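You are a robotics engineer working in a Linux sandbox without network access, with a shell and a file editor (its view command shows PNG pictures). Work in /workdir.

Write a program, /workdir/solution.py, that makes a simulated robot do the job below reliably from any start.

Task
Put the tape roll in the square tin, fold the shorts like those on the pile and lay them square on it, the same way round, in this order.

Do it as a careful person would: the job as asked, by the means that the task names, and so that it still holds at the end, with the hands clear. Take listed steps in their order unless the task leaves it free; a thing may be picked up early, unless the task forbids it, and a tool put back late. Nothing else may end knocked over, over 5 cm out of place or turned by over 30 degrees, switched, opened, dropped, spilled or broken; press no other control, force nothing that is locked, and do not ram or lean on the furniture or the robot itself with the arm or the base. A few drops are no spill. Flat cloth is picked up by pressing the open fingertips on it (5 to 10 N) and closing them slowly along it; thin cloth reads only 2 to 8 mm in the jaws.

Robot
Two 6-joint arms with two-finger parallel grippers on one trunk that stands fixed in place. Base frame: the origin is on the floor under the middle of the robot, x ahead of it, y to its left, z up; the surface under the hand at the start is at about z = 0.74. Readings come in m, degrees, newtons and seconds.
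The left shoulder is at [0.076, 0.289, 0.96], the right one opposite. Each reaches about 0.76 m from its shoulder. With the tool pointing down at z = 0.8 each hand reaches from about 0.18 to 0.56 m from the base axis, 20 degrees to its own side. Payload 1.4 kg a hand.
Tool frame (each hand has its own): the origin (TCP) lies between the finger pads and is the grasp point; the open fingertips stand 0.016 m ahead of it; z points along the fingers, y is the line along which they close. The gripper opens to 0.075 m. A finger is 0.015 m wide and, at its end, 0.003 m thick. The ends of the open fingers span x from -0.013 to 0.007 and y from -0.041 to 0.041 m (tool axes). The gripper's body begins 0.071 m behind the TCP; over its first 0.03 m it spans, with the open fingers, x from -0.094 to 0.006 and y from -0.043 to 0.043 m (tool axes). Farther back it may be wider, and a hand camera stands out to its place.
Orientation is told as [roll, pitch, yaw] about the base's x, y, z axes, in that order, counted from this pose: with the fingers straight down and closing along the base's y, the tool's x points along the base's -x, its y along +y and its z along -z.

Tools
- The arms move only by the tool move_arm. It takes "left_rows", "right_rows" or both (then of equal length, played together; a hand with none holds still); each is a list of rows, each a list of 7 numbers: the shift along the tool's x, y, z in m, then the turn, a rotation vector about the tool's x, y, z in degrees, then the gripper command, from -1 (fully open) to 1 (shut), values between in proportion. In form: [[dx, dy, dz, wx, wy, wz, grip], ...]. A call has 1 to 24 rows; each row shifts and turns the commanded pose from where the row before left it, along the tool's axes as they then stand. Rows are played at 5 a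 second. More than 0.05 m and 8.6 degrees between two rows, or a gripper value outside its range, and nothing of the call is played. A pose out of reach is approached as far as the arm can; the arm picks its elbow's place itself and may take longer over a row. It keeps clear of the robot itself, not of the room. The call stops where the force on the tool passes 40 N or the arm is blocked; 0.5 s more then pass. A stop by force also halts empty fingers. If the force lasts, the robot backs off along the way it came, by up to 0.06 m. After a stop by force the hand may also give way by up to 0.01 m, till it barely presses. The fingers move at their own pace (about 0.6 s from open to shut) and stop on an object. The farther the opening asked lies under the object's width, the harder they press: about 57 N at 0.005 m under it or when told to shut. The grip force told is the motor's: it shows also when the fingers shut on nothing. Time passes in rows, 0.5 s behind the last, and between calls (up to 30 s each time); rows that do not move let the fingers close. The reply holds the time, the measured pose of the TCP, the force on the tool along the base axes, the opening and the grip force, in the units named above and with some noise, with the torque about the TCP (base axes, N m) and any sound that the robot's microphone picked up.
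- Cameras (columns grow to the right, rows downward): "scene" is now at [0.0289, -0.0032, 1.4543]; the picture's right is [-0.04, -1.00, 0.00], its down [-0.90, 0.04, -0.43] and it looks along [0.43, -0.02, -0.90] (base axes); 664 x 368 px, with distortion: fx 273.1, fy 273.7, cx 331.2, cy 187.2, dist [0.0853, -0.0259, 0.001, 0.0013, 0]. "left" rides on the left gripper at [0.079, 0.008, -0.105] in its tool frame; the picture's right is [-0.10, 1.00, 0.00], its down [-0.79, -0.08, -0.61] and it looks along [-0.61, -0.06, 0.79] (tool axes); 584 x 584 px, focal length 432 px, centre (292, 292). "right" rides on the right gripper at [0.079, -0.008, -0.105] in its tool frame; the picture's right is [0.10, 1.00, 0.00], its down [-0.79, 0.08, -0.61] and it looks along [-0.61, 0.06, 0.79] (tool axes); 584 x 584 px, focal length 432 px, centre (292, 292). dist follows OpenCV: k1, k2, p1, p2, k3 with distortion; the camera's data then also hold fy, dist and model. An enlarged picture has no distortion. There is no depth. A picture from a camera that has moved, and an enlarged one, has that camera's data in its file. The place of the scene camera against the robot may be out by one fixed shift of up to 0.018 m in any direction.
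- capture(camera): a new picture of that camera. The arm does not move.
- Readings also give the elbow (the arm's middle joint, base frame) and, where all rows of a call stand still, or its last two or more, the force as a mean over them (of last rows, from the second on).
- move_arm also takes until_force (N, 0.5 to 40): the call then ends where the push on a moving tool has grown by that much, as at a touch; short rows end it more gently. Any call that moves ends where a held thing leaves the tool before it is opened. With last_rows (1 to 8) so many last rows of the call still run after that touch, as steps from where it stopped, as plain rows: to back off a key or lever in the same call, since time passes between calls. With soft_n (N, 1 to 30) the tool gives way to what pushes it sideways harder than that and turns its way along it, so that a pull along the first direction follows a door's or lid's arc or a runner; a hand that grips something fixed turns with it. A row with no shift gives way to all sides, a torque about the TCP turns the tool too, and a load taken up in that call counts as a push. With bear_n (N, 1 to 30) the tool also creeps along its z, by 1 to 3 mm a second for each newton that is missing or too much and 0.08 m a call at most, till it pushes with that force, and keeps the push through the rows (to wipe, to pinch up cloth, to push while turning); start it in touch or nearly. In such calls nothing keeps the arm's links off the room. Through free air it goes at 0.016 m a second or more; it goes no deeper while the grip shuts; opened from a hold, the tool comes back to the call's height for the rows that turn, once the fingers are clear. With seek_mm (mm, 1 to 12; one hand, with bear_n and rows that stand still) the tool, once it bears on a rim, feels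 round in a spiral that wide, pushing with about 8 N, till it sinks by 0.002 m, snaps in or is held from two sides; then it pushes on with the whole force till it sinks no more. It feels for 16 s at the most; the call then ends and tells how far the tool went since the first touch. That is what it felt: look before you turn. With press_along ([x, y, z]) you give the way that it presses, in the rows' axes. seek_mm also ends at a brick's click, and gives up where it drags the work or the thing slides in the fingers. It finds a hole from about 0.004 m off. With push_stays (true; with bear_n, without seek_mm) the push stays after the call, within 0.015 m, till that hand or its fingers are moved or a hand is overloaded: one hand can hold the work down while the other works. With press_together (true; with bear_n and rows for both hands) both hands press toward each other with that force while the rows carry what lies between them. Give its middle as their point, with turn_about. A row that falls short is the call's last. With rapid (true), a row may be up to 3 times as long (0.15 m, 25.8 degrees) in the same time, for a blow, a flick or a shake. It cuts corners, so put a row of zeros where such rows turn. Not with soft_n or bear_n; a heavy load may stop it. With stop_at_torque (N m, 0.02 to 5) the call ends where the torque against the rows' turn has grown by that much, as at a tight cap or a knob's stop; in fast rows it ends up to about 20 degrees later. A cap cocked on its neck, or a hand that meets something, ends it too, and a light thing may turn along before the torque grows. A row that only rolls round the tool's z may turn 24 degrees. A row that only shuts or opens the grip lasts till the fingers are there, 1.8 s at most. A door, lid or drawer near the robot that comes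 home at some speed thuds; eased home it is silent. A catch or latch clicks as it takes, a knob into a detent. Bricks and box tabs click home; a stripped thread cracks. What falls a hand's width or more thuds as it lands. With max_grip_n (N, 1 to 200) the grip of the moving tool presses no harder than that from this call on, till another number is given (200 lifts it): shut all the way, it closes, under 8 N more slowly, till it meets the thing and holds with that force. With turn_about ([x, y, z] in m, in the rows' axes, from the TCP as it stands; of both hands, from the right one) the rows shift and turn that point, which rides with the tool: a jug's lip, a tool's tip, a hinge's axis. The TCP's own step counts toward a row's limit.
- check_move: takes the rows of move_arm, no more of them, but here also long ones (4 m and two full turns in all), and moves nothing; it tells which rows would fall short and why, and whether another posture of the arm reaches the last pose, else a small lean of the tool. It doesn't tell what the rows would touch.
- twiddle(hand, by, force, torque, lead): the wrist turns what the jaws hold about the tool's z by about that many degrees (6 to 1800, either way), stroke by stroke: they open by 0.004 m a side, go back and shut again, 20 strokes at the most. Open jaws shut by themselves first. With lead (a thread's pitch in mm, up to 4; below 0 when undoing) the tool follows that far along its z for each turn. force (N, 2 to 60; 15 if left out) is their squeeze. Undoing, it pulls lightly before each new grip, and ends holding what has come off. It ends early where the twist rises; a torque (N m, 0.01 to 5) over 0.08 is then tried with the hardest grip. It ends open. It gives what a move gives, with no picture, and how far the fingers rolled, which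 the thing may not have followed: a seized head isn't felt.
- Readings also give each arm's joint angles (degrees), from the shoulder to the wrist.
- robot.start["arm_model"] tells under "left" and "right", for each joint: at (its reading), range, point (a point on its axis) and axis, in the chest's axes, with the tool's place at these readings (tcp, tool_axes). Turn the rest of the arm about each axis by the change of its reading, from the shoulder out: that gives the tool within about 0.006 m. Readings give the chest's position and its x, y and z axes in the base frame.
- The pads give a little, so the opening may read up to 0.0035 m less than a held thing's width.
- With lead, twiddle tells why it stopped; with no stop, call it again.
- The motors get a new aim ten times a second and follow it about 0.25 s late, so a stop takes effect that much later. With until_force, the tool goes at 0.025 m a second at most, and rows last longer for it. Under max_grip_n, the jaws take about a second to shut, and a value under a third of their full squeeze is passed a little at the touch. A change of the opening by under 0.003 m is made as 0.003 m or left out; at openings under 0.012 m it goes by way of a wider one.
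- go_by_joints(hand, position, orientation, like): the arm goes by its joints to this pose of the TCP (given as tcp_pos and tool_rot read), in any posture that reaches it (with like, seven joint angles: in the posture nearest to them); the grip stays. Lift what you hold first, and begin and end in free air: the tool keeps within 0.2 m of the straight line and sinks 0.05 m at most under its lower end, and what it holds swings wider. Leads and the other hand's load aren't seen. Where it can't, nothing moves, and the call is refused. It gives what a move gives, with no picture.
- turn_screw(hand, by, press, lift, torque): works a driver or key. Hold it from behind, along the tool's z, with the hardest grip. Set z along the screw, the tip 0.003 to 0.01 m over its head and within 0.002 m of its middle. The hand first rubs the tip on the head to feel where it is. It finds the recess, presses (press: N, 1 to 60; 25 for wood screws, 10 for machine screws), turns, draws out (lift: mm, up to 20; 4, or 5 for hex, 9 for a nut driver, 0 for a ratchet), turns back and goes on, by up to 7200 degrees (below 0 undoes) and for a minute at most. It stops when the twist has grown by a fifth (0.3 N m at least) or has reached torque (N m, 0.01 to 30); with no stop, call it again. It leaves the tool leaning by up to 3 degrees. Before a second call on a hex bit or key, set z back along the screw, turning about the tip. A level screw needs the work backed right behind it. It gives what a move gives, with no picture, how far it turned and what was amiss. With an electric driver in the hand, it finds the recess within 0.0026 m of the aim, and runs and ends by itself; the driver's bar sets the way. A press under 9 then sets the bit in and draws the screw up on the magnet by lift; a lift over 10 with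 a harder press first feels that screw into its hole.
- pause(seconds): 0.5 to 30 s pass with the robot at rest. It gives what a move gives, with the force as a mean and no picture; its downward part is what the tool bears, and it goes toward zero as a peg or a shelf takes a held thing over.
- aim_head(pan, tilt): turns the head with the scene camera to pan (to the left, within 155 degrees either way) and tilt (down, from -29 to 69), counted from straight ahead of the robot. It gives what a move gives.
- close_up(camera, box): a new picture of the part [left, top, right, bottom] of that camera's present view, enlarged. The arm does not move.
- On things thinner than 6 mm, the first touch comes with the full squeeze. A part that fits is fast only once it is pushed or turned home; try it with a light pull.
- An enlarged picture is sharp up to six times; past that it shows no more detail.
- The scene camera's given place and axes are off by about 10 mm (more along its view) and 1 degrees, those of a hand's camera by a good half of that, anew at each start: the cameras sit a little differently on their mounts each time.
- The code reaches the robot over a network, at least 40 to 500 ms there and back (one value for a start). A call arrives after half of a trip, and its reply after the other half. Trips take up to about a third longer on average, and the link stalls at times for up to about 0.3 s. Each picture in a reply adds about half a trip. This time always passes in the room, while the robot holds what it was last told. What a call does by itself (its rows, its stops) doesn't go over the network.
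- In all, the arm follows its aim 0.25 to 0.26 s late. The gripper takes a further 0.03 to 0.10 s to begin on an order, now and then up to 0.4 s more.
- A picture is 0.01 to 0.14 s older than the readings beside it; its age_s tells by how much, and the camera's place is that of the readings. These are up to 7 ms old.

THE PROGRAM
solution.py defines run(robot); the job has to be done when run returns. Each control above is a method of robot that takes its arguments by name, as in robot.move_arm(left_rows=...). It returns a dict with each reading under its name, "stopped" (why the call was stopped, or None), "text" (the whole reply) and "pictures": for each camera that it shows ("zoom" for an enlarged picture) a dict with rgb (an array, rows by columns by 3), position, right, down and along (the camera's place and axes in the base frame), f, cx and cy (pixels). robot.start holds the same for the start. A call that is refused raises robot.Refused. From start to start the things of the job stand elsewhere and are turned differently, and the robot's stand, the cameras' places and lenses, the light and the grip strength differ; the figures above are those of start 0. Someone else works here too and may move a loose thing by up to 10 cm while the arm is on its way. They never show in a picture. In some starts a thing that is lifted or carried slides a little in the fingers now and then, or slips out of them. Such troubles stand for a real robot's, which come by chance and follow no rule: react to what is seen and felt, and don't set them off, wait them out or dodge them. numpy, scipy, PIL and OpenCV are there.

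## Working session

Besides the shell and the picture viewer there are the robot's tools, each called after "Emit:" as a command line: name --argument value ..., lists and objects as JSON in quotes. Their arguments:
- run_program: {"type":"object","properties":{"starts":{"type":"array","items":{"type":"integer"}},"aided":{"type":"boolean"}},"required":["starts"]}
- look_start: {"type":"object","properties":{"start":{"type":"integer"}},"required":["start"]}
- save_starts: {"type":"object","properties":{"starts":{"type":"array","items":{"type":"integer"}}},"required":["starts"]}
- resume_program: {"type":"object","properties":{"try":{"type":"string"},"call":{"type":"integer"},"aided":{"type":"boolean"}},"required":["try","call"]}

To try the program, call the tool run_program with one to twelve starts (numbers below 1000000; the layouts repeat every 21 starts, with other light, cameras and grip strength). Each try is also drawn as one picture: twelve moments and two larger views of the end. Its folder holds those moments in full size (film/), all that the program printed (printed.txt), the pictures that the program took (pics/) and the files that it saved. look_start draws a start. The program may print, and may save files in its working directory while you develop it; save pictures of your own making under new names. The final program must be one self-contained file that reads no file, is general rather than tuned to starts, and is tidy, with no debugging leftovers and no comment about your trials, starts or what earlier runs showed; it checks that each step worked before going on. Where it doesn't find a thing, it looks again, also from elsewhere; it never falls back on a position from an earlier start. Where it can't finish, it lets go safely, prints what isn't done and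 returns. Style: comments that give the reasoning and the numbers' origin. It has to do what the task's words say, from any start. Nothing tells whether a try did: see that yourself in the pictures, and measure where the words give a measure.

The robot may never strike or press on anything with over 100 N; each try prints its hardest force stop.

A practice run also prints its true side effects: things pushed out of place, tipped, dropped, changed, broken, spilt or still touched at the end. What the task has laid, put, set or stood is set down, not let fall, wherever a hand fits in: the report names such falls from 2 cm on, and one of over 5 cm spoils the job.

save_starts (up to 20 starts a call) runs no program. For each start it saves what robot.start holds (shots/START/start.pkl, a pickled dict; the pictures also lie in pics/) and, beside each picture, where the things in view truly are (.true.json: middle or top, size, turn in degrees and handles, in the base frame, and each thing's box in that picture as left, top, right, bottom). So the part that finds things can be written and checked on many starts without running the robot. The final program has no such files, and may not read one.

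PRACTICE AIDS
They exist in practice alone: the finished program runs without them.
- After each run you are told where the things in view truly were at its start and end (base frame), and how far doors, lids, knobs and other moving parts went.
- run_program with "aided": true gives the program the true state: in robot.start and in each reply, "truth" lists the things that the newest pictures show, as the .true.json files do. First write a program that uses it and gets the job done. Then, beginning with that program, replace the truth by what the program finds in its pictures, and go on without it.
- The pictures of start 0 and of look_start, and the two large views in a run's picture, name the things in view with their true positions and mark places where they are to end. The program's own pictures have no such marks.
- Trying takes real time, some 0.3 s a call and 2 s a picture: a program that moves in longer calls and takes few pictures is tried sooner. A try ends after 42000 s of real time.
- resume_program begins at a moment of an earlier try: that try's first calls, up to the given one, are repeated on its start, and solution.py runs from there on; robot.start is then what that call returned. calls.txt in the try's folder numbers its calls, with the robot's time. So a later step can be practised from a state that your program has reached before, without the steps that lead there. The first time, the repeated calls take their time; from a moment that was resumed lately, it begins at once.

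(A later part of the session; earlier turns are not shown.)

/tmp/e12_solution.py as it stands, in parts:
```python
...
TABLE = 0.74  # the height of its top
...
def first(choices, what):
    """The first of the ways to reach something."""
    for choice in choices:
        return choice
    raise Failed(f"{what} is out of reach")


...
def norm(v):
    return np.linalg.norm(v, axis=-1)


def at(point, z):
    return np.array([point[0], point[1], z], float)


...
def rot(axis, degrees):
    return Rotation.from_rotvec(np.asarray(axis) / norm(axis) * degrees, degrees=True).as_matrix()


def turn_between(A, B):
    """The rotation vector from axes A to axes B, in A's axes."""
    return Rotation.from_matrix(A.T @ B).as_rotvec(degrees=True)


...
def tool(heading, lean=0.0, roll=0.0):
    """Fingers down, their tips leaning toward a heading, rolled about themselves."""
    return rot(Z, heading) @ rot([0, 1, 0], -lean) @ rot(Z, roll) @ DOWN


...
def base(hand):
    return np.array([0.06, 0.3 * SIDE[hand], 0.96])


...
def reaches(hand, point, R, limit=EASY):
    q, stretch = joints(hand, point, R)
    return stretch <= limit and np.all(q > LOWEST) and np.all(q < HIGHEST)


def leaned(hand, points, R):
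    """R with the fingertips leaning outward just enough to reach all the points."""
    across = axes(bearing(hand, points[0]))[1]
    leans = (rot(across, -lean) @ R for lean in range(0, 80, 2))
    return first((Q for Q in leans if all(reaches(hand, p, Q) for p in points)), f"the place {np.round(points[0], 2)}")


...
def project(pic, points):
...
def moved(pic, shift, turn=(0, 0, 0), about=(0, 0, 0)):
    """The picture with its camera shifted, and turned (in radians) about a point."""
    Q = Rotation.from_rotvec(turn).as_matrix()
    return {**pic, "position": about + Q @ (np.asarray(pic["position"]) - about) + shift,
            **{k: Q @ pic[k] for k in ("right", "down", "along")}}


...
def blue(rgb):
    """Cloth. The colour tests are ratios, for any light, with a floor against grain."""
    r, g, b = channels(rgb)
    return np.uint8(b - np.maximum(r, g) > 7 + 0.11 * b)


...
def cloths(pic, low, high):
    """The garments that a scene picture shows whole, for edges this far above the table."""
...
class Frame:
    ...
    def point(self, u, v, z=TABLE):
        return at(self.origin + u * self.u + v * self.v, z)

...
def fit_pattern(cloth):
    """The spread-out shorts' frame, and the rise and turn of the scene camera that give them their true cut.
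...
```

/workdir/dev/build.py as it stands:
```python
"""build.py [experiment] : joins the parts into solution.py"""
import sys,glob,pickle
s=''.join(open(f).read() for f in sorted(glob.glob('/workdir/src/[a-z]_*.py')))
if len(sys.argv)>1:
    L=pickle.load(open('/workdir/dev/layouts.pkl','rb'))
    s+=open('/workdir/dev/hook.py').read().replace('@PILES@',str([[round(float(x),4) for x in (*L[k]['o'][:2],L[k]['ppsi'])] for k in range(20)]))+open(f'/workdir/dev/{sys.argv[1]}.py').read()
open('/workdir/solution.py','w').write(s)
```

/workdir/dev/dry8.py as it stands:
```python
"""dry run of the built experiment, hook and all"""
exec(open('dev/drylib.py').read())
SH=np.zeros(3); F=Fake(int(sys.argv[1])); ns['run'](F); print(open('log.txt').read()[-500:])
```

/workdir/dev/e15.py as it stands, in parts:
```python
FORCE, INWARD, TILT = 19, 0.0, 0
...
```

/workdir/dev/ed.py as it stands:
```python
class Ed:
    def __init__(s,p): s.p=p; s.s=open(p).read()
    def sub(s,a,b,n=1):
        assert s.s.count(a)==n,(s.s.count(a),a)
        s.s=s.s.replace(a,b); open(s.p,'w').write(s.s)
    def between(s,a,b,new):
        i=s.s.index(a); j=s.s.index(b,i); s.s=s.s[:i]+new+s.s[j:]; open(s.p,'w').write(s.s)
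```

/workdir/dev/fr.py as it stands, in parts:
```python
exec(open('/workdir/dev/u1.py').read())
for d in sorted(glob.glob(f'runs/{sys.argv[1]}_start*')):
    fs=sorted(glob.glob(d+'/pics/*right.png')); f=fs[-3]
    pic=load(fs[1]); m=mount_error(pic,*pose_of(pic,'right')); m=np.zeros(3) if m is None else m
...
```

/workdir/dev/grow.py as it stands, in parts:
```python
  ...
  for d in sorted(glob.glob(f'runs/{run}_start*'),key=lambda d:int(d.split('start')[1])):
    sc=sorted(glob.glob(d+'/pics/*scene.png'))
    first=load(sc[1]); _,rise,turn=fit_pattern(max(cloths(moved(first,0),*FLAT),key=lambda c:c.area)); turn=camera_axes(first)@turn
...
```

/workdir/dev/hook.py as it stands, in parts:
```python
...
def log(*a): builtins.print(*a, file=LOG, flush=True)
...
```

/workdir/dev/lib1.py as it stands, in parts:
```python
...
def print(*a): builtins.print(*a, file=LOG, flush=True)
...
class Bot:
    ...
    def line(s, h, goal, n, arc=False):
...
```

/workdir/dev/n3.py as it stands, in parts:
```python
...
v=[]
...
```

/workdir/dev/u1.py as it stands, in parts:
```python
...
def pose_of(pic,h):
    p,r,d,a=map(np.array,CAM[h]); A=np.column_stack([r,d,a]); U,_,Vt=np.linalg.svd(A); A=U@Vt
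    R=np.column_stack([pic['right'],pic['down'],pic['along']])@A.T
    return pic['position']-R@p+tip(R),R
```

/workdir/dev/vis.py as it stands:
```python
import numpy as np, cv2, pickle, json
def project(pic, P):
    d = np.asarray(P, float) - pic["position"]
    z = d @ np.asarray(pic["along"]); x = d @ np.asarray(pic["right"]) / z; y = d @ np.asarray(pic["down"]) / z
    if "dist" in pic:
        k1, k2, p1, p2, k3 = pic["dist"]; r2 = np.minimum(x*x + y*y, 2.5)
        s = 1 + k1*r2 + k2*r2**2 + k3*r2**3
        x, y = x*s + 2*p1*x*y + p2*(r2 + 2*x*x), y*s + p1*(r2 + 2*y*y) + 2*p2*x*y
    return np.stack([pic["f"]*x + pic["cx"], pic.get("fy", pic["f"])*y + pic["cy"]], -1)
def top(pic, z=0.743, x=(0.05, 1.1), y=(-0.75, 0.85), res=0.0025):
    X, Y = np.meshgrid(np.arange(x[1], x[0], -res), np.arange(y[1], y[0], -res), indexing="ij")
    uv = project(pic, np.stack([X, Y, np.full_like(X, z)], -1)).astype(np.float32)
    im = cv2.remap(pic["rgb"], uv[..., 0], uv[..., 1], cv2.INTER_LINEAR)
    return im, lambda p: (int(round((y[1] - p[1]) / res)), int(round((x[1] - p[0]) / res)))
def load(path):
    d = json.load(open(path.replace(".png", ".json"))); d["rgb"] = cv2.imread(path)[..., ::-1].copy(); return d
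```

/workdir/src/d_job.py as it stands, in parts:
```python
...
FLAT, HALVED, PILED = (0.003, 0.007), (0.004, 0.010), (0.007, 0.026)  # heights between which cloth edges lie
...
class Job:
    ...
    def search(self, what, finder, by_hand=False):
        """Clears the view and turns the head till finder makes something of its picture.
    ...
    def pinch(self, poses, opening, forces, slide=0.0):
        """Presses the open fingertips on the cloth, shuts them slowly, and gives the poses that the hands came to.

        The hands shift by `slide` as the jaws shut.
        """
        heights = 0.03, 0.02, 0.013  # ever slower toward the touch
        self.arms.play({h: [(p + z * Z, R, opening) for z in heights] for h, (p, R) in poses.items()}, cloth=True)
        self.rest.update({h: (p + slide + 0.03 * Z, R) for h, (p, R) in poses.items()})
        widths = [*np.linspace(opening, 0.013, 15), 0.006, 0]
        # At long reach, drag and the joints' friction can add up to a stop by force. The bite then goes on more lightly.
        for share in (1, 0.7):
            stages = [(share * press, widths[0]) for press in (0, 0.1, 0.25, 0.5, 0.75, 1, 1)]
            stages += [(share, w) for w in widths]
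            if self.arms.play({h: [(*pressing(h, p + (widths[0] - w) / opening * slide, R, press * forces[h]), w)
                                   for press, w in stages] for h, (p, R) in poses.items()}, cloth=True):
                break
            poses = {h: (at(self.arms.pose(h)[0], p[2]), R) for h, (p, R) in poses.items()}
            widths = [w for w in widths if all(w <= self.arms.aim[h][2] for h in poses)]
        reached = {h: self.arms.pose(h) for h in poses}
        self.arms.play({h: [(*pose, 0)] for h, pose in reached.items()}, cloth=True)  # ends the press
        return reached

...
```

Emit:
resume_program --try "038_start274" --call 68 --aided true

```text
start 274: the program ran to its end; ended at 128 s after 12 calls; force stops 0; side effects: ws shorts is still touched; picture: runs/047_start274/film.png
truly, at the start (base frame, m): tape roll middle [0.308, -0.116, 0.749], turned 5.0 degrees; tin top [0.36, -0.309, 0.744], turned -92.0 degrees; blue work shorts middle [0.507, 0.245, 0.743], its own corners (two of the hem, then the upper outer ends) [[0.283, 0.572, 0.747], [0.256, -0.061, 0.746], [0.74, 0.037, 0.747], [0.756, 0.429, 0.751]], the middle of its top edge [0.749, 0.235, 0.742], 100% lying open; square tin middle [0.36, -0.309, 0.755], turned -92.0 degrees; folded work shorts middle [0.621, -0.229, 0.764], turned -90.0 degrees; folded work shorts middle [0.614, -0.242, 0.748], turned -93.0 degrees
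truly, at the end (base frame, m): tape roll middle [0.361, -0.312, 0.753], turned -8.0 degrees; tin top [0.36, -0.309, 0.744], turned -92.0 degrees; blue work shorts middle [0.481, 0.11, 0.961], its own corners (two of the hem, then the upper outer ends) [[0.433, -0.055, 0.883], [0.463, -0.043, 0.858], [0.477, 0.065, 0.804], [0.5, 0.054, 0.83]], the middle of its top edge [0.543, 0.223, 0.831], 8% lying open; folded work shorts middle [0.621, -0.229, 0.764], turned -90.0 degrees; folded work shorts middle [0.614, -0.242, 0.748], turned -93.0 degrees
19 0.0 0 | d=(14,-2,-10) r=5 | bite w6.7 | fringe 32 | up w4.9 hems4 | shake w4.9 hems4 | shake w4.9 hems4
```

Emit:
resume_program --try "038_start275" --call 73 --aided true

```text
start 275: the program ran to its end; ended at 131 s after 12 calls; force stops 0; side effects: ws shorts is still touched; picture: runs/048_start275/film.png
truly, at the start (base frame, m): tape roll middle [0.365, -0.108, 0.749], turned -81.0 degrees; tin top [0.263, -0.305, 0.744], turned -103.0 degrees; blue work shorts middle [0.507, 0.214, 0.743], its own corners (two of the hem, then the upper outer ends) [[0.345, 0.576, 0.747], [0.205, -0.043, 0.746], [0.699, -0.033, 0.747], [0.785, 0.351, 0.751]], the middle of its top edge [0.743, 0.161, 0.742], 100% lying open; square tin middle [0.263, -0.305, 0.755], turned -103.0 degrees; folded work shorts middle [0.55, -0.284, 0.764], turned -90.0 degrees; folded work shorts middle [0.546, -0.289, 0.748], turned -93.0 degrees
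truly, at the end (base frame, m): tape roll middle [0.263, -0.307, 0.753], turned -131.0 degrees; tin top [0.263, -0.305, 0.744], turned -103.0 degrees; blue work shorts middle [0.457, 0.082, 0.963], its own corners (two of the hem, then the upper outer ends) [[0.373, -0.054, 0.9], [0.403, -0.083, 0.888], [0.445, 0.032, 0.803], [0.481, 0.018, 0.835]], the middle of its top edge [0.517, 0.199, 0.822], 9% lying open; folded work shorts middle [0.55, -0.284, 0.764], turned -90.0 degrees; folded work shorts middle [0.546, -0.289, 0.748], turned -93.0 degrees
19 0.0 0 | d=(8,-1,-7) r=6 | bite w7.0 | fringe 44 | up w6.7 hems4 | shake w6.7 hems4 | shake w6.6 hems4
```

Emit:
resume_program --try "038_start276" --call 67 --aided true

```text
start 276: the program ran to its end; ended at 124 s after 12 calls; force stops 0; side effects: ws shorts is still touched; picture: runs/049_start276/film.png
truly, at the start (base frame, m): tape roll middle [0.3, -0.24, 0.749], turned 80.0 degrees; tin top [0.298, -0.38, 0.744], turned -93.0 degrees; blue work shorts middle [0.451, 0.173, 0.743], its own corners (two of the hem, then the upper outer ends) [[0.231, 0.503, 0.747], [0.197, -0.131, 0.746], [0.682, -0.038, 0.747], [0.703, 0.354, 0.751]], the middle of its top edge [0.693, 0.16, 0.742], 100% lying open; square tin middle [0.298, -0.38, 0.755], turned -93.0 degrees; folded work shorts middle [0.597, -0.317, 0.764], turned -87.0 degrees; folded work shorts middle [0.592, -0.326, 0.748], turned -89.0 degrees
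truly, at the end (base frame, m): tape roll middle [0.308, -0.382, 0.753], turned 89.0 degrees; tin top [0.303, -0.382, 0.744], turned -95.0 degrees; blue work shorts middle [0.432, 0.039, 0.956], its own corners (two of the hem, then the upper outer ends) [[0.374, -0.092, 0.883], [0.404, -0.131, 0.853], [0.44, -0.023, 0.81], [0.457, -0.001, 0.821]], the middle of its top edge [0.503, 0.152, 0.829], 9% lying open; folded work shorts middle [0.597, -0.317, 0.764], turned -87.0 degrees; folded work shorts middle [0.592, -0.326, 0.748], turned -89.0 degrees
19 0.0 0 | d=(12,-2,-3) r=5 | bite w4.2 | fringe 48 | up w4.2 hems6 | shake w4.2 hems6 | shake w4.2 hems6
```

Emit:
resume_program --try "038_start277" --call 71 --aided true

```text
start 277: the program ran to its end; ended at 128 s after 12 calls; force stops 0; side effects: ws shorts is still touched; picture: runs/050_start277/film.png
truly, at the start (base frame, m): tape roll middle [0.391, -0.118, 0.749], turned 75.0 degrees; tin top [0.367, -0.285, 0.744], turned -93.0 degrees; blue work shorts middle [0.524, 0.266, 0.743], its own corners (two of the hem, then the upper outer ends) [[0.306, 0.597, 0.747], [0.267, -0.036, 0.746], [0.753, 0.053, 0.747], [0.777, 0.446, 0.751]], the middle of its top edge [0.766, 0.251, 0.742], 100% lying open; square tin middle [0.367, -0.285, 0.755], turned -93.0 degrees
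truly, at the end (base frame, m): tape roll middle [0.368, -0.288, 0.753], turned 84.0 degrees; tin top [0.367, -0.285, 0.744], turned -93.0 degrees; blue work shorts middle [0.487, 0.136, 0.96], its own corners (two of the hem, then the upper outer ends) [[0.438, 0.004, 0.88], [0.463, -0.029, 0.861], [0.493, 0.088, 0.797], [0.525, 0.102, 0.828]], the middle of its top edge [0.575, 0.224, 0.839], 8% lying open; folded work shorts middle [0.665, -0.221, 0.764], turned -102.0 degrees; folded work shorts middle [0.658, -0.224, 0.748], turned -104.0 degrees
19 0.0 0 | d=(1,1,-7) r=8 | bite w7.0 | fringe 34 | up w7.0 hems5 | shake w7.0 hems5 | shake w7.0 hems5
```

Emit:
resume_program --try "038_start278" --call 67 --aided true

```text
start 278: the program ran to its end; ended at 147 s after 12 calls; force stops 0; side effects: ws shorts is still touched; picture: runs/051_start278/film.png
truly, at the start (base frame, m): tape roll middle [0.34, -0.171, 0.749], turned -3.0 degrees; tin top [0.303, -0.283, 0.744], turned -93.0 degrees; blue work shorts middle [0.451, 0.271, 0.743], its own corners (two of the hem, then the upper outer ends) [[0.228, 0.599, 0.747], [0.199, -0.035, 0.746], [0.683, 0.062, 0.747], [0.701, 0.455, 0.751]], the middle of its top edge [0.693, 0.26, 0.742], 100% lying open; square tin middle [0.303, -0.283, 0.755], turned -93.0 degrees; blue fan middle [0.51, -0.805, 0.748], turned -93.0 degrees; folded work shorts middle [0.58, -0.226, 0.764], turned -104.0 degrees; folded work shorts middle [0.576, -0.228, 0.748], turned -107.0 degrees
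truly, at the end (base frame, m): tape roll middle [0.301, -0.282, 0.753], turned -37.0 degrees; tin top [0.303, -0.283, 0.744], turned -93.0 degrees; blue work shorts middle [0.415, 0.137, 0.963], its own corners (two of the hem, then the upper outer ends) [[0.391, -0.026, 0.887], [0.415, -0.026, 0.868], [0.431, 0.09, 0.802], [0.451, 0.081, 0.83]], the middle of its top edge [0.464, 0.26, 0.824], 9% lying open; folded work shorts middle [0.58, -0.226, 0.764], turned -104.0 degrees; folded work shorts middle [0.576, -0.228, 0.748], turned -107.0 degrees
19 0.0 0 | d=(3,-3,-11) r=7 | bite w7.9 | fringe 19 | up w7.6 hems3 | shake w7.6 hems3 | shake w7.6 hems3
```

Emit:
resume_program --try "038_start282" --call 70 --aided true

```text
start 282: the program ran to its end; ended at 154 s after 12 calls; force stops 0; side effects: ws shorts is still touched; picture: runs/052_start282/film.png
truly, at the start (base frame, m): tape roll middle [0.24, -0.218, 0.749], turned -35.0 degrees; tin top [0.25, -0.324, 0.744], turned -4.0 degrees; blue work shorts middle [0.425, 0.165, 0.743], its own corners (two of the hem, then the upper outer ends) [[0.2, 0.491, 0.747], [0.174, -0.143, 0.746], [0.658, -0.043, 0.747], [0.673, 0.349, 0.751]], the middle of its top edge [0.666, 0.155, 0.742], 100% lying open; square tin middle [0.25, -0.324, 0.755], turned -4.0 degrees; folded work shorts middle [0.508, -0.341, 0.764], turned -79.0 degrees; folded work shorts middle [0.504, -0.346, 0.748], turned -81.0 degrees
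truly, at the end (base frame, m): tape roll middle [0.253, -0.328, 0.753], turned -78.0 degrees; tin top [0.25, -0.324, 0.744], turned -4.0 degrees; blue work shorts middle [0.403, 0.028, 0.961], its own corners (two of the hem, then the upper outer ends) [[0.347, -0.125, 0.894], [0.379, -0.13, 0.851], [0.414, -0.035, 0.811], [0.43, -0.01, 0.82]], the middle of its top edge [0.456, 0.149, 0.826], 9% lying open; folded work shorts middle [0.508, -0.341, 0.764], turned -79.0 degrees; square tin middle [0.25, -0.324, 0.755], turned -4.0 degrees; folded work shorts middle [0.504, -0.346, 0.748], turned -81.0 degrees
19 0.0 0 | d=(9,-2,-4) r=6 | bite w4.2 | fringe 19 | up w4.2 hems5 | shake w4.2 hems5 | shake w4.2 hems5
```

Emit:
resume_program --try "038_start283" --call 70 --aided true

```text
start 283: the program ran to its end; ended at 114 s after 12 calls; force stops 0; side effects: ws shorts is still touched; picture: runs/053_start283/film.png
truly, at the start (base frame, m): tape roll middle [0.368, -0.15, 0.749], turned -148.0 degrees; tin top [0.363, -0.29, 0.744], turned -92.0 degrees; blue work shorts middle [0.509, 0.264, 0.743], its own corners (two of the hem, then the upper outer ends) [[0.284, 0.591, 0.747], [0.258, -0.043, 0.746], [0.742, 0.056, 0.747], [0.757, 0.449, 0.751]], the middle of its top edge [0.75, 0.254, 0.742], 100% lying open; square tin middle [0.363, -0.29, 0.755], turned -92.0 degrees; folded work shorts middle [0.617, -0.246, 0.764], turned -84.0 degrees; folded work shorts middle [0.612, -0.254, 0.748], turned -86.0 degrees
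truly, at the end (base frame, m): tape roll middle [0.359, -0.292, 0.753], turned -136.0 degrees; tin top [0.363, -0.29, 0.744], turned -92.0 degrees; blue work shorts middle [0.475, 0.125, 0.963], its own corners (two of the hem, then the upper outer ends) [[0.444, -0.053, 0.895], [0.465, -0.042, 0.868], [0.47, 0.091, 0.803], [0.522, 0.072, 0.834]], the middle of its top edge [0.508, 0.262, 0.835], 10% lying open; folded work shorts middle [0.617, -0.246, 0.764], turned -84.0 degrees; folded work shorts middle [0.612, -0.254, 0.748], turned -86.0 degrees
19 0.0 0 | d=(6,-4,-11) r=7 | bite w7.5 | fringe 11 | up w7.4 hems4 | shake w7.4 hems4 | shake w7.2 hems4
```

```bash
cd /workdir && python dev/build.py && cat dev/u1.py && cat > dev/ply.py <<'E'
exec(open('/workdir/dev/u1.py').read())
ims=[]
for d in sorted(glob.glob(f'runs/{sys.argv[1]}_start*')):
    fs=sorted(glob.glob(d+'/pics/*right.png')); pic=load(fs[-4]); p,R=pose_of(pic,'right')
    sc=sorted(glob.glob(d+'/pics/*scene.png')); S=fit_pattern(max(cloths(moved(load(sc[1]),0),*FLAT),key=lambda c:c.area))[0]
    A,B=np.meshgrid(np.arange(0.2,-0.05,-0.0006),np.arange(-0.03,0.08,0.0006)); W=at(p,TABLE+0.005)+A[...,None]*S.u+B[...,None]*S.v
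    im=cv2.remap(pic['rgb'],np.float32(project(pic,W)),None,cv2.INTER_CUBIC); m=blue(im)>0; im=np.clip(im*(170/np.median(im[...,2][m])),0,255).astype(np.uint8)
    cv2.line(im,(5,25),(5,25+int(0.028/0.0006)),(255,0,0),2)
    cv2.putText(im,d.split('start')[1],(3,14),0,0.5,(255,0,0),2); ims.append(im)
while len(ims)%3: ims.append(np.zeros_like(ims[0]))
cv2.imwrite('m0.png',np.vstack([np.hstack(ims[i:i+3]) for i in range(0,len(ims),3)])[...,::-1])
E
python dev/ply.py 038
```

```text
import sys; sys.path.insert(0,'/workdir/dev')
import glob
exec(''.join(open(f).read() for f in sorted(glob.glob('/workdir/src/[a-z]_*.py'))))
from vis import load
import json
CAM={'left':([0.079,0.008,-0.105],[-0.10,1,0],[-0.79,-0.08,-0.61],[-0.61,-0.06,0.79]),'right':([0.079,-0.008,-0.105],[0.10,1,0],[-0.79,0.08,-0.61],[-0.61,0.06,0.79])}
def pose_of(pic,h):
    p,r,d,a=map(np.array,CAM[h]); A=np.column_stack([r,d,a]); U,_,Vt=np.linalg.svd(A); A=U@Vt
    R=np.column_stack([pic['right'],pic['down'],pic['along']])@A.T
    return pic['position']-R@p+tip(R),R
```

View /workdir/m0.png

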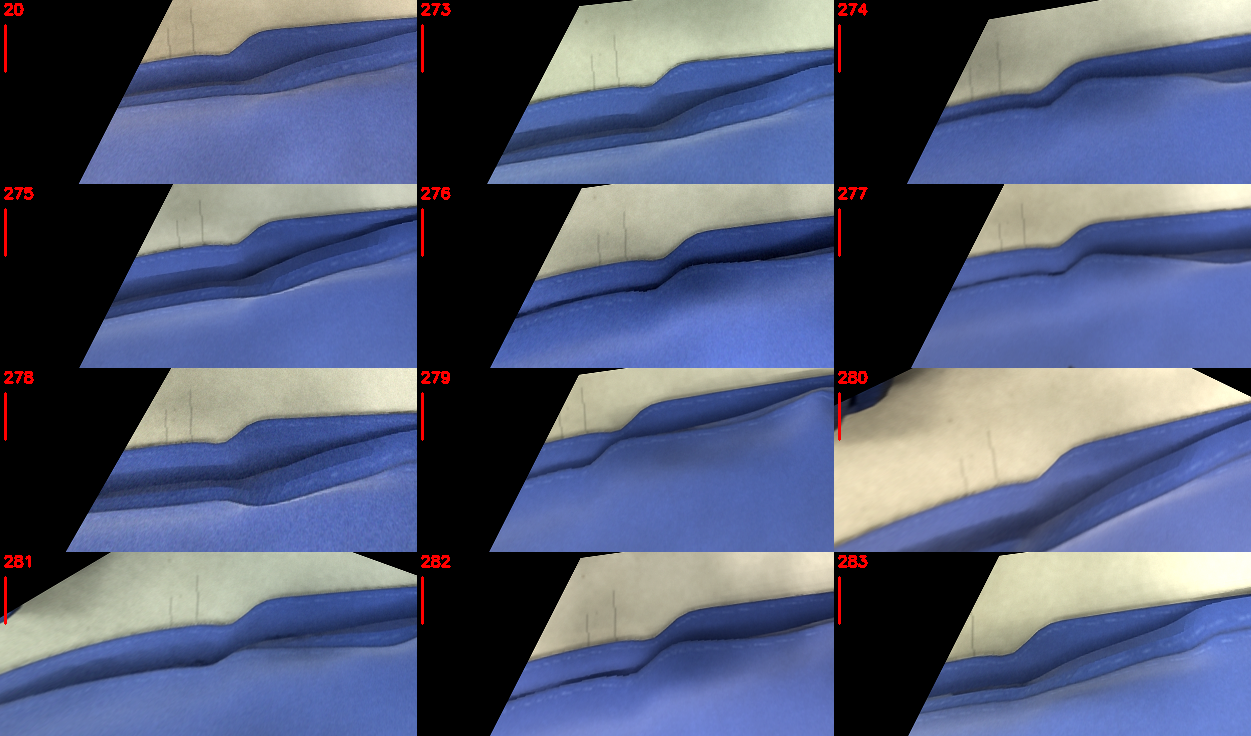

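```bash
cd /workdir && cat > dev/v.sh <<'E'
sed -i "s/^FORCE, INWARD, TILT = .*/FORCE, INWARD, TILT = $1, $2, $3/" /workdir/dev/e15.py; python /workdir/dev/build.py e15
E
sh dev/v.sh 19 0.0 0
```

```text
(no output)
```

Emit:
resume_program --try "038_start279" --call 66 --aided true

```text
start 279: the program ran to its end; ended at 142 s after 12 calls; force stops 0; side effects: ws shorts is still touched; picture: runs/054_start279/film.png
truly, at the start (base frame, m): tape roll middle [0.341, -0.273, 0.749], turned 86.0 degrees; tin top [0.435, -0.395, 0.744], turned -88.0 degrees; blue work shorts middle [0.534, 0.17, 0.743], its own corners (two of the hem, then the upper outer ends) [[0.283, 0.477, 0.747], [0.31, -0.157, 0.746], [0.784, -0.018, 0.747], [0.767, 0.375, 0.751]], the middle of its top edge [0.776, 0.18, 0.742], 100% lying open; square tin middle [0.435, -0.395, 0.755], turned -88.0 degrees; folded work shorts middle [0.683, -0.323, 0.764], turned -74.0 degrees; folded work shorts middle [0.68, -0.328, 0.748], turned -77.0 degrees
truly, at the end (base frame, m): tape roll middle [0.44, -0.397, 0.753], turned 66.0 degrees; tin top [0.435, -0.395, 0.744], turned -88.0 degrees; blue work shorts middle [0.514, 0.037, 0.958], its own corners (two of the hem, then the upper outer ends) [[0.464, -0.118, 0.92], [0.512, -0.146, 0.883], [0.505, -0.004, 0.79], [0.531, 0.015, 0.807]], the middle of its top edge [0.556, 0.165, 0.818], 10% lying open; folded work shorts middle [0.683, -0.323, 0.764], turned -74.0 degrees; folded work shorts middle [0.68, -0.328, 0.748], turned -77.0 degrees
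19 0.0 0 | d=(-1,-2,-3) r=9 | bite w3.2 | fringe 62 | up w3.2 hems6 | shake w3.2 hems6 | shake w3.2 hems6
```

```bash
sh /workdir/dev/v.sh 26 0.005 0
```

```text
(no output)
```

Emit:
resume_program --try "038_start279" --call 66 --aided true

```text
start 279: the program ran to its end; ended at 142 s after 12 calls; force stops 0; side effects: ws shorts is still touched; picture: runs/055_start279/film.png
truly, at the start (base frame, m): tape roll middle [0.341, -0.273, 0.749], turned 86.0 degrees; tin top [0.435, -0.395, 0.744], turned -88.0 degrees; blue work shorts middle [0.534, 0.17, 0.743], its own corners (two of the hem, then the upper outer ends) [[0.283, 0.477, 0.747], [0.31, -0.157, 0.746], [0.784, -0.018, 0.747], [0.767, 0.375, 0.751]], the middle of its top edge [0.776, 0.18, 0.742], 100% lying open; square tin middle [0.435, -0.395, 0.755], turned -88.0 degrees; folded work shorts middle [0.683, -0.323, 0.764], turned -74.0 degrees; folded work shorts middle [0.68, -0.328, 0.748], turned -77.0 degrees
truly, at the end (base frame, m): tape roll middle [0.44, -0.397, 0.753], turned 66.0 degrees; tin top [0.435, -0.395, 0.744], turned -88.0 degrees; blue work shorts middle [0.519, 0.076, 0.938], its own corners (two of the hem, then the upper outer ends) [[0.498, -0.11, 0.905], [0.458, 0.099, 0.759], [0.553, 0.078, 0.771], [0.561, 0.019, 0.808]], the middle of its top edge [0.571, 0.201, 0.83], 12% lying open; folded work shorts middle [0.683, -0.323, 0.764], turned -74.0 degrees; folded work shorts middle [0.68, -0.328, 0.748], turned -77.0 degrees
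26 0.005 0 | d=(1,-4,-10) r=8 | bite w3.8 | fringe 171 | up w3.5 hems24 | shake w3.5 hems25 | shake w3.5 hems26
```

```bash
sh /workdir/dev/v.sh 22 0.006 0
```

```text
(no output)
```

Emit:
resume_program --try "038_start279" --call 66 --aided true

```text
start 279: the program ran to its end; ended at 141 s after 12 calls; force stops 0; side effects: ws shorts is still touched; picture: runs/056_start279/film.png
truly, at the start (base frame, m): tape roll middle [0.341, -0.273, 0.749], turned 86.0 degrees; tin top [0.435, -0.395, 0.744], turned -88.0 degrees; blue work shorts middle [0.534, 0.17, 0.743], its own corners (two of the hem, then the upper outer ends) [[0.283, 0.477, 0.747], [0.31, -0.157, 0.746], [0.784, -0.018, 0.747], [0.767, 0.375, 0.751]], the middle of its top edge [0.776, 0.18, 0.742], 100% lying open; square tin middle [0.435, -0.395, 0.755], turned -88.0 degrees; folded work shorts middle [0.683, -0.323, 0.764], turned -74.0 degrees; folded work shorts middle [0.68, -0.328, 0.748], turned -77.0 degrees
truly, at the end (base frame, m): tape roll middle [0.44, -0.397, 0.753], turned 66.0 degrees; tin top [0.435, -0.395, 0.744], turned -88.0 degrees; blue work shorts middle [0.52, 0.078, 0.933], its own corners (two of the hem, then the upper outer ends) [[0.488, -0.116, 0.91], [0.457, 0.101, 0.751], [0.565, 0.086, 0.768], [0.565, 0.022, 0.803]], the middle of its top edge [0.567, 0.205, 0.824], 12% lying open; folded work shorts middle [0.683, -0.323, 0.764], turned -74.0 degrees; folded work shorts middle [0.68, -0.328, 0.748], turned -77.0 degrees
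22 0.006 0 | d=(1,-2,-3) r=8 | bite w3.2 | fringe 191 | up w3.2 hems25 | shake w3.2 hems26 | shake w3.2 hems27
```

```bash
sh /workdir/dev/v.sh 26 0.0 -2
```

```text
(no output)
```

Emit:
resume_program --try "038_start279" --call 66 --aided true

```text
start 279: the program ran to its end; ended at 142 s after 12 calls; force stops 0; side effects: ws shorts is still touched; picture: runs/057_start279/film.png
truly, at the start (base frame, m): tape roll middle [0.341, -0.273, 0.749], turned 86.0 degrees; tin top [0.435, -0.395, 0.744], turned -88.0 degrees; blue work shorts middle [0.534, 0.17, 0.743], its own corners (two of the hem, then the upper outer ends) [[0.283, 0.477, 0.747], [0.31, -0.157, 0.746], [0.784, -0.018, 0.747], [0.767, 0.375, 0.751]], the middle of its top edge [0.776, 0.18, 0.742], 100% lying open; square tin middle [0.435, -0.395, 0.755], turned -88.0 degrees; folded work shorts middle [0.683, -0.323, 0.764], turned -74.0 degrees; folded work shorts middle [0.68, -0.328, 0.748], turned -77.0 degrees
truly, at the end (base frame, m): tape roll middle [0.44, -0.397, 0.753], turned 66.0 degrees; tin top [0.435, -0.395, 0.744], turned -88.0 degrees; blue work shorts middle [0.513, 0.038, 0.956], its own corners (two of the hem, then the upper outer ends) [[0.453, -0.12, 0.912], [0.491, -0.145, 0.875], [0.51, 0.002, 0.786], [0.531, 0.027, 0.803]], the middle of its top edge [0.568, 0.169, 0.821], 10% lying open; folded work shorts middle [0.683, -0.323, 0.764], turned -74.0 degrees; folded work shorts middle [0.68, -0.328, 0.748], turned -77.0 degrees; square tin middle [0.435, -0.395, 0.755], turned -88.0 degrees
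26 0.0 -2 | d=(-11,-5,-10) r=11 | bite w3.5 | fringe 61 | up w3.2 hems6 | shake w3.2 hems6 | shake w3.2 hems6
```

```bash
sh /workdir/dev/v.sh 26 0.0 2
```

```text
(no output)
```

Emit:
resume_program --try "038_start279" --call 66 --aided true

```text
start 279: the program ran to its end; ended at 142 s after 12 calls; force stops 0; side effects: ws shorts is still touched; picture: runs/058_start279/film.png
truly, at the start (base frame, m): tape roll middle [0.341, -0.273, 0.749], turned 86.0 degrees; tin top [0.435, -0.395, 0.744], turned -88.0 degrees; blue work shorts middle [0.534, 0.17, 0.743], its own corners (two of the hem, then the upper outer ends) [[0.283, 0.477, 0.747], [0.31, -0.157, 0.746], [0.784, -0.018, 0.747], [0.767, 0.375, 0.751]], the middle of its top edge [0.776, 0.18, 0.742], 100% lying open; square tin middle [0.435, -0.395, 0.755], turned -88.0 degrees; folded work shorts middle [0.683, -0.323, 0.764], turned -74.0 degrees; folded work shorts middle [0.68, -0.328, 0.748], turned -77.0 degrees
truly, at the end (base frame, m): tape roll middle [0.44, -0.397, 0.753], turned 66.0 degrees; tin top [0.435, -0.395, 0.744], turned -88.0 degrees; blue work shorts middle [0.516, 0.036, 0.959], its own corners (two of the hem, then the upper outer ends) [[0.473, -0.112, 0.906], [0.516, -0.136, 0.859], [0.514, -0.021, 0.8], [0.527, 0.021, 0.808]], the middle of its top edge [0.56, 0.156, 0.822], 9% lying open; folded work shorts middle [0.683, -0.323, 0.764], turned -74.0 degrees; folded work shorts middle [0.68, -0.328, 0.748], turned -77.0 degrees; square tin middle [0.435, -0.395, 0.755], turned -88.0 degrees
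26 0.0 2 | d=(7,-2,-9) r=7 | bite w6.3 | fringe 55 | up w5.9 hems7 | shake w5.9 hems7 | shake w5.9 hems6
```

```bash
cd /workdir && python dev/build.py && cat > dev/f1.py <<'E'
exec(open('/workdir/dev/u1.py').read())
import pickle
L=pickle.load(open('dev/layouts.pkl','rb'))
if len(sys.argv)<2: print(L[0]); sys.exit()
def pts(line): return {n:tuple(map(float,v.split(','))) for n,v in re.findall(r'(\w+)\(([-\d.,]+)\)',line)}
rows=[]
for r in sys.argv[1:]:
  for d in glob.glob(f'runs/{r}_start*'):
    t=open(d+'/log.txt').read(); s=int(d.split('start')[1]); m=re.findall(r'\nfolded (.*)',t)
    if not m: continue
    k=int(t.split()[1]); f=pts(m[-1])
    sc=sorted(glob.glob(d+'/pics/*scene.png')); shorts=fit_pattern(max(cloths(moved(load(sc[1]),0),*FLAT),key=lambda c:c.area))[0]
    start,end=shorts.point(-0.4,0.295),shorts.point(-0.407,-0.285)
    grips = (rot(shorts.u, -3) @ tool(shorts.heading, lean) for lean in range(0, 45, 3))
    R = first((R for R in grips if reaches("left", start - 0.02 * Z, R)), "the left hem")
    Q = leaned("left", [end - 0.06 * shorts.v], R)
    w=R@turn_between(R,Q); d_=eval(re.search(r'pinch l w=[\d.]+ d=(\(.*?\))',t)[1])
    rows.append((k,s,norm((end-base('left'))[:2]),w@shorts.u,w@shorts.v,d_[0],d_[1],f['HL'][0]-f['HR'][0],f['HL'][1]-f['HR'][1],f['HL'][2],f['WL'][0]-f['WR'][0],f['WL'][1]-f['WR'][1],f['N'][1]))
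rows.sort(key=lambda r:r[2])
print('L start reach wu wv du dv | HLu HLv HLz WLu WLv Nv')
for r in rows: print('%2d %3d %.3f %4.0f %4.0f %3d %3d | %4.1f %4.1f %4.1f | %4.1f %4.1f %4.1f'%r)
A=np.array(rows)
for j,n in ((7,'HLu'),(8,'HLv'),(10,'WLu'),(11,'WLv')):
    X=np.c_[np.ones(len(A)),A[:,4]]; c=np.linalg.lstsq(X,A[:,j],rcond=None)[0]; print(n,c.round(3),A[:,j].std().round(2),(A[:,j]-X@c).std().round(2))
print(np.corrcoef(A[:,7],A[:,11])[0,1])
E
python dev/f1.py 034 035 036 037 040 043
```

```text
L start reach wu wv du dv | HLu HLv HLz WLu WLv Nv
 5 257 0.366    0    0   3  -3 | -0.1  2.4  2.5 | -1.1  1.5 -0.0
 5 236 0.372    0    0  -1  -5 |  0.2  0.3  2.1 | -1.5  1.7 -0.5
 5 236 0.372    0    0  -3  -9 |  0.4  0.6  2.2 | -1.3  1.2 -0.7
11 242 0.378    0    0   0   3 | -0.7  1.3  1.9 | -0.9  0.5 -0.5
11 242 0.379    0    0   1   1 | -0.1  1.1  1.6 | -0.7  1.4 -0.2
 2 233 0.395    0    0   2   2 |  0.1  2.2  2.7 | -0.9  1.1 -0.2
10 241 0.407    0    0   1   3 |  0.3 -0.3  1.7 | -1.0  0.8 -0.5
10 241 0.408    0    0   1   2 |  0.8  2.1  1.8 | -0.2  3.2  0.3
17 248 0.408    0    0  -3  -7 |  0.6 -0.1  1.9 | -0.6  0.9 -0.7
17 248 0.408    0    0  -3  -9 |  1.3  1.3  2.4 | -0.2  2.9  0.1
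 4 235 0.414    0    0  -2 -12 |  0.8  0.4  1.8 | -0.5  2.2 -0.1
 1 232 0.416    0    0  -4  -8 | -0.6  0.1  2.0 | -1.2  0.1 -1.3
19 250 0.417    0    0   0   5 |  0.4  1.7  0.9 | -0.5  1.8 -0.1
 8 239 0.421    0    0   2   3 |  0.8  1.1  2.2 | -0.4  2.2  0.3
 8 260 0.430    0    0   2  -6 |  0.6  0.8  2.1 | -0.8  1.4 -0.2
 7 196 0.430    0    0   4   1 | -0.3  1.5  2.0 | -0.9  1.0 -0.3
 8 281 0.434    0    0   2  -8 |  0.8  1.3  2.7 | -0.8  1.7 -0.1
 8 281 0.435    0    0   1  -8 |  0.9  2.0  2.6 | -0.3  2.6  0.0
18 270 0.437    0    0   1  -1 | -0.3 -1.4  1.5 | -1.5  1.9 -1.3
 1 253 0.440    0    0   0 -12 | -0.2  0.3  1.9 | -0.7  0.6 -0.9
19 271 0.442    0    0   0   4 |  0.1  0.9  1.8 | -0.7  1.2 -0.2
19 271 0.442    0    0   1  -2 | -0.1  1.5  1.6 | -0.7  1.8  0.0
 7 259 0.444    0    0   1  -6 |  0.6  0.4  2.0 | -0.4  1.7 -0.3
 7 280 0.445    0    0   0   3 |  0.0  2.5  2.7 | -0.7  1.6  0.0
 7 280 0.445    0    0   4  -1 | -0.2  1.5  1.8 | -0.8  1.7  0.2
 3 234 0.445    0    0  -1  -7 |  0.4 -0.6  1.6 | -2.1  5.6 -1.0
13 265 0.448    0    0   3   7 | -0.6 -0.8  1.8 | -0.9 -0.4 -1.5
13 244 0.451    0    0   1   5 | -0.2 -0.4  1.8 | -0.7  0.5 -0.8
13 244 0.451    0    0   0   6 | -0.3  0.7  1.7 | -0.5  0.6 -0.2
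14 245 0.453   -2   -1  -4  -3 |  0.5  0.3  2.3 | -0.6  1.2  0.0
14 245 0.454   -2   -1   0   3 |  0.3 -1.0  1.6 | -0.5  0.6 -0.6
 9 198 0.454   -2   -1   5   7 |  1.7  0.5  1.7 |  0.2  2.8  0.2
16 247 0.471   -5   -3   0  -7 |  1.0 -0.7  1.6 | -1.3  3.0 -0.5
16 268 0.472   -5   -3  -1  -4 |  1.3 -0.3  1.7 |  0.0  2.0 -0.0
15 267 0.484   -8   -6  -3  -7 |  1.3 -1.4  1.5 | -0.4  2.0 -0.2
15 204 0.484   -8   -6  -3  -8 |  1.1 -0.3  1.8 | -0.4  2.0  0.1
 0 252 0.484   -8   -6   1  -8 |  1.4 -0.5  1.7 | -0.6  3.3 -0.2
12 264 0.491  -10   -7   1  -5 |  1.4 -1.0  1.5 | -0.3  2.1 -0.2
12 180 0.493  -10   -7  -1  -7 |  2.1  2.4  2.4 |  0.1  3.6  0.3
12 264 0.493  -10   -7   3   6 |  0.7  1.0  2.0 |  0.0  2.3  0.3
 0 189 0.501  -12   -8   1 -13 |  1.4  0.0  1.6 |  0.0  2.2  0.1
 6 258 0.518  -16   -9   1  -9 |  2.6 -0.1  2.0 |  0.7  3.7  0.2
 6 195 0.526  -16   -9   1  -9 |  1.6  0.3  1.9 |  0.5  2.9  0.2
 6 174 0.534  -17  -10   1 -11 |  1.8 -1.0  1.2 |  0.6  2.5 -0.0
HLu [ 0.24  -0.183] 0.76 0.51
HLv [0.733 0.117] 1.06 1.0
WLu [-0.799 -0.117] 0.55 0.41
WLv [ 1.563 -0.151] 1.09 0.98
0.6883390893080666
```

```bash
cd /workdir && python - <<'E'
exec(open('dev/ed.py').read())
e=Ed('src/d_job.py')
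e.sub('''        # At long reach, drag and the joints' friction can add up to a stop by force. The bite then goes on more lightly.
''','''        # At long reach, drag and the joints' friction can add up to a stop by force; the bite then goes on lighter.
''')
e.sub('''        Q = leaned("left", [end - 0.06 * shorts.v], R)
''','''        Q = leaned("left", [end - 0.06 * shorts.v], R)
        end -= 0.1 * (Q - R)[:, 2] @ shorts.u * shorts.u  # ten degrees of added lean land the leg 0.017 farther ahead
''')
E
python dev/build.py && awk 'length>120' solution.py; python dev/build.py e6 && python dev/dry8.py 6 | tail -2
```

```text
at r (27,-285,22)
```

Emit:
run_program --starts '[279,258,195,180,252,267]' --aided true

```text
start 279: the program ran to its end; ended at 163 s after 92 calls; force stops 0; side effects: none; picture: runs/059_start279/film.png
truly, at the start (base frame, m): tape roll middle [0.341, -0.273, 0.749], turned 86.0 degrees; tin top [0.435, -0.395, 0.744], turned -88.0 degrees; blue work shorts middle [0.534, 0.17, 0.743], its own corners (two of the hem, then the upper outer ends) [[0.283, 0.477, 0.747], [0.31, -0.157, 0.746], [0.784, -0.018, 0.747], [0.767, 0.375, 0.751]], the middle of its top edge [0.776, 0.18, 0.742], 100% lying open; square tin middle [0.435, -0.395, 0.755], turned -88.0 degrees; folded work shorts middle [0.683, -0.323, 0.764], turned -74.0 degrees; folded work shorts middle [0.68, -0.328, 0.748], turned -77.0 degrees
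truly, at the end (base frame, m): tape roll middle [0.44, -0.397, 0.753], turned 71.0 degrees; tin top [0.435, -0.395, 0.744], turned -88.0 degrees; blue work shorts middle [0.661, -0.306, 0.783], its own corners (two of the hem, then the upper outer ends) [[0.733, -0.451, 0.773], [0.768, -0.465, 0.773], [0.842, -0.301, 0.772], [0.815, -0.323, 0.789]], the middle of its top edge [0.774, -0.142, 0.798], 32% lying open; square tin middle [0.435, -0.395, 0.755], turned -88.0 degrees

start 258: the program ran to its end; ended at 148 s after 97 calls; force stops 0; side effects: none; picture: runs/059_start258/film.png
truly, at the start (base frame, m): tape roll middle [0.341, -0.273, 0.749], turned 86.0 degrees; tin top [0.435, -0.395, 0.744], turned -88.0 degrees; blue work shorts middle [0.534, 0.17, 0.743], its own corners (two of the hem, then the upper outer ends) [[0.283, 0.477, 0.747], [0.31, -0.157, 0.746], [0.784, -0.018, 0.747], [0.767, 0.375, 0.751]], the middle of its top edge [0.776, 0.18, 0.742], 100% lying open; square tin middle [0.435, -0.395, 0.755], turned -88.0 degrees; folded work shorts middle [0.683, -0.323, 0.764], turned -74.0 degrees; folded work shorts middle [0.68, -0.328, 0.748], turned -77.0 degrees
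truly, at the end (base frame, m): tape roll middle [0.44, -0.39, 0.753], turned 86.0 degrees; tin top [0.435, -0.395, 0.744], turned -88.0 degrees; blue work shorts middle [0.667, -0.307, 0.781], its own corners (two of the hem, then the upper outer ends) [[0.734, -0.417, 0.773], [0.792, -0.446, 0.764], [0.845, -0.33, 0.768], [0.814, -0.304, 0.789]], the middle of its top edge [0.777, -0.144, 0.777], 33% lying open; square tin middle [0.435, -0.395, 0.755], turned -88.0 degrees

start 195: the program ran to its end; ended at 144 s after 97 calls; force stops 0; side effects: none; picture: runs/059_start195/film.png
truly, at the start (base frame, m): tape roll middle [0.341, -0.273, 0.749], turned 86.0 degrees; tin top [0.435, -0.395, 0.744], turned -88.0 degrees; blue work shorts middle [0.534, 0.17, 0.743], its own corners (two of the hem, then the upper outer ends) [[0.283, 0.477, 0.747], [0.31, -0.157, 0.746], [0.784, -0.018, 0.747], [0.767, 0.375, 0.751]], the middle of its top edge [0.776, 0.18, 0.742], 100% lying open; square tin middle [0.435, -0.395, 0.755], turned -88.0 degrees; folded work shorts middle [0.683, -0.323, 0.764], turned -74.0 degrees; folded work shorts middle [0.68, -0.328, 0.748], turned -77.0 degrees
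truly, at the end (base frame, m): tape roll middle [0.438, -0.39, 0.753], turned 92.0 degrees; tin top [0.435, -0.395, 0.744], turned -88.0 degrees; blue work shorts middle [0.664, -0.308, 0.782], its own corners (two of the hem, then the upper outer ends) [[0.763, -0.428, 0.773], [0.779, -0.457, 0.772], [0.842, -0.33, 0.772], [0.812, -0.321, 0.791]], the middle of its top edge [0.772, -0.145, 0.779], 31% lying open; square tin middle [0.435, -0.395, 0.755], turned -88.0 degrees

start 180: the program ran to its end; ended at 140 s after 90 calls; force stops 0; side effects: none; picture: runs/059_start180/film.png
truly, at the start (base frame, m): tape roll middle [0.346, -0.155, 0.749], turned 104.0 degrees; tin top [0.469, -0.322, 0.744], turned -85.0 degrees; blue work shorts middle [0.543, 0.247, 0.743], its own corners (two of the hem, then the upper outer ends) [[0.278, 0.542, 0.747], [0.334, -0.09, 0.746], [0.801, 0.07, 0.747], [0.766, 0.462, 0.751]], the middle of its top edge [0.784, 0.268, 0.742], 100% lying open; square tin middle [0.469, -0.322, 0.755], turned -85.0 degrees
truly, at the end (base frame, m): tape roll middle [0.471, -0.323, 0.753], turned 37.0 degrees; tin top [0.469, -0.322, 0.744], turned -85.0 degrees; blue work shorts middle [0.724, -0.209, 0.783], its own corners (two of the hem, then the upper outer ends) [[0.744, -0.373, 0.773], [0.756, -0.403, 0.769], [0.868, -0.29, 0.773], [0.852, -0.289, 0.79]], the middle of its top edge [0.896, -0.104, 0.793], 32% lying open

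start 252: the program ran to its end; ended at 155 s after 95 calls; force stops 0; side effects: none; picture: runs/059_start252/film.png
truly, at the start (base frame, m): tape roll middle [0.384, -0.188, 0.749], turned -75.0 degrees; tin top [0.383, -0.368, 0.744], turned -93.0 degrees; blue work shorts middle [0.534, 0.186, 0.743], its own corners (two of the hem, then the upper outer ends) [[0.312, 0.514, 0.747], [0.281, -0.119, 0.746], [0.765, -0.025, 0.747], [0.784, 0.368, 0.751]], the middle of its top edge [0.776, 0.174, 0.742], 100% lying open; square tin middle [0.383, -0.368, 0.755], turned -93.0 degrees; folded work shorts middle [0.675, -0.322, 0.764], turned -88.0 degrees; folded work shorts middle [0.669, -0.332, 0.748], turned -90.0 degrees
truly, at the end (base frame, m): tape roll middle [0.387, -0.37, 0.753], turned -140.0 degrees; tin top [0.383, -0.368, 0.744], turned -93.0 degrees; blue work shorts middle [0.659, -0.308, 0.78], its own corners (two of the hem, then the upper outer ends) [[0.706, -0.494, 0.756], [0.746, -0.485, 0.771], [0.822, -0.346, 0.774], [0.804, -0.345, 0.789]], the middle of its top edge [0.798, -0.163, 0.793], 33% lying open; square tin middle [0.383, -0.368, 0.755], turned -93.0 degrees

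start 267: the program ran to its end; ended at 131 s after 85 calls; force stops 0; side effects: none; picture: runs/059_start267/film.png
truly, at the start (base frame, m): tape roll middle [0.337, -0.26, 0.749], turned 36.0 degrees; tin top [0.278, -0.398, 0.744], turned -103.0 degrees; blue work shorts middle [0.525, 0.119, 0.743], its own corners (two of the hem, then the upper outer ends) [[0.366, 0.482, 0.747], [0.221, -0.136, 0.746], [0.715, -0.129, 0.747], [0.804, 0.253, 0.751]], the middle of its top edge [0.761, 0.064, 0.742], 100% lying open; square tin middle [0.278, -0.398, 0.755], turned -103.0 degrees; folded work shorts middle [0.564, -0.389, 0.764], turned -85.0 degrees; folded work shorts middle [0.557, -0.39, 0.748], turned -88.0 degrees
truly, at the end (base frame, m): tape roll middle [0.28, -0.398, 0.753], turned -29.0 degrees; tin top [0.278, -0.398, 0.744], turned -103.0 degrees; blue work shorts middle [0.55, -0.377, 0.782], its own corners (two of the hem, then the upper outer ends) [[0.629, -0.521, 0.773], [0.661, -0.533, 0.777], [0.703, -0.428, 0.776], [0.684, -0.427, 0.79]], the middle of its top edge [0.681, -0.239, 0.792], 31% lying open; square tin middle [0.278, -0.398, 0.755], turned -103.0 degrees
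```

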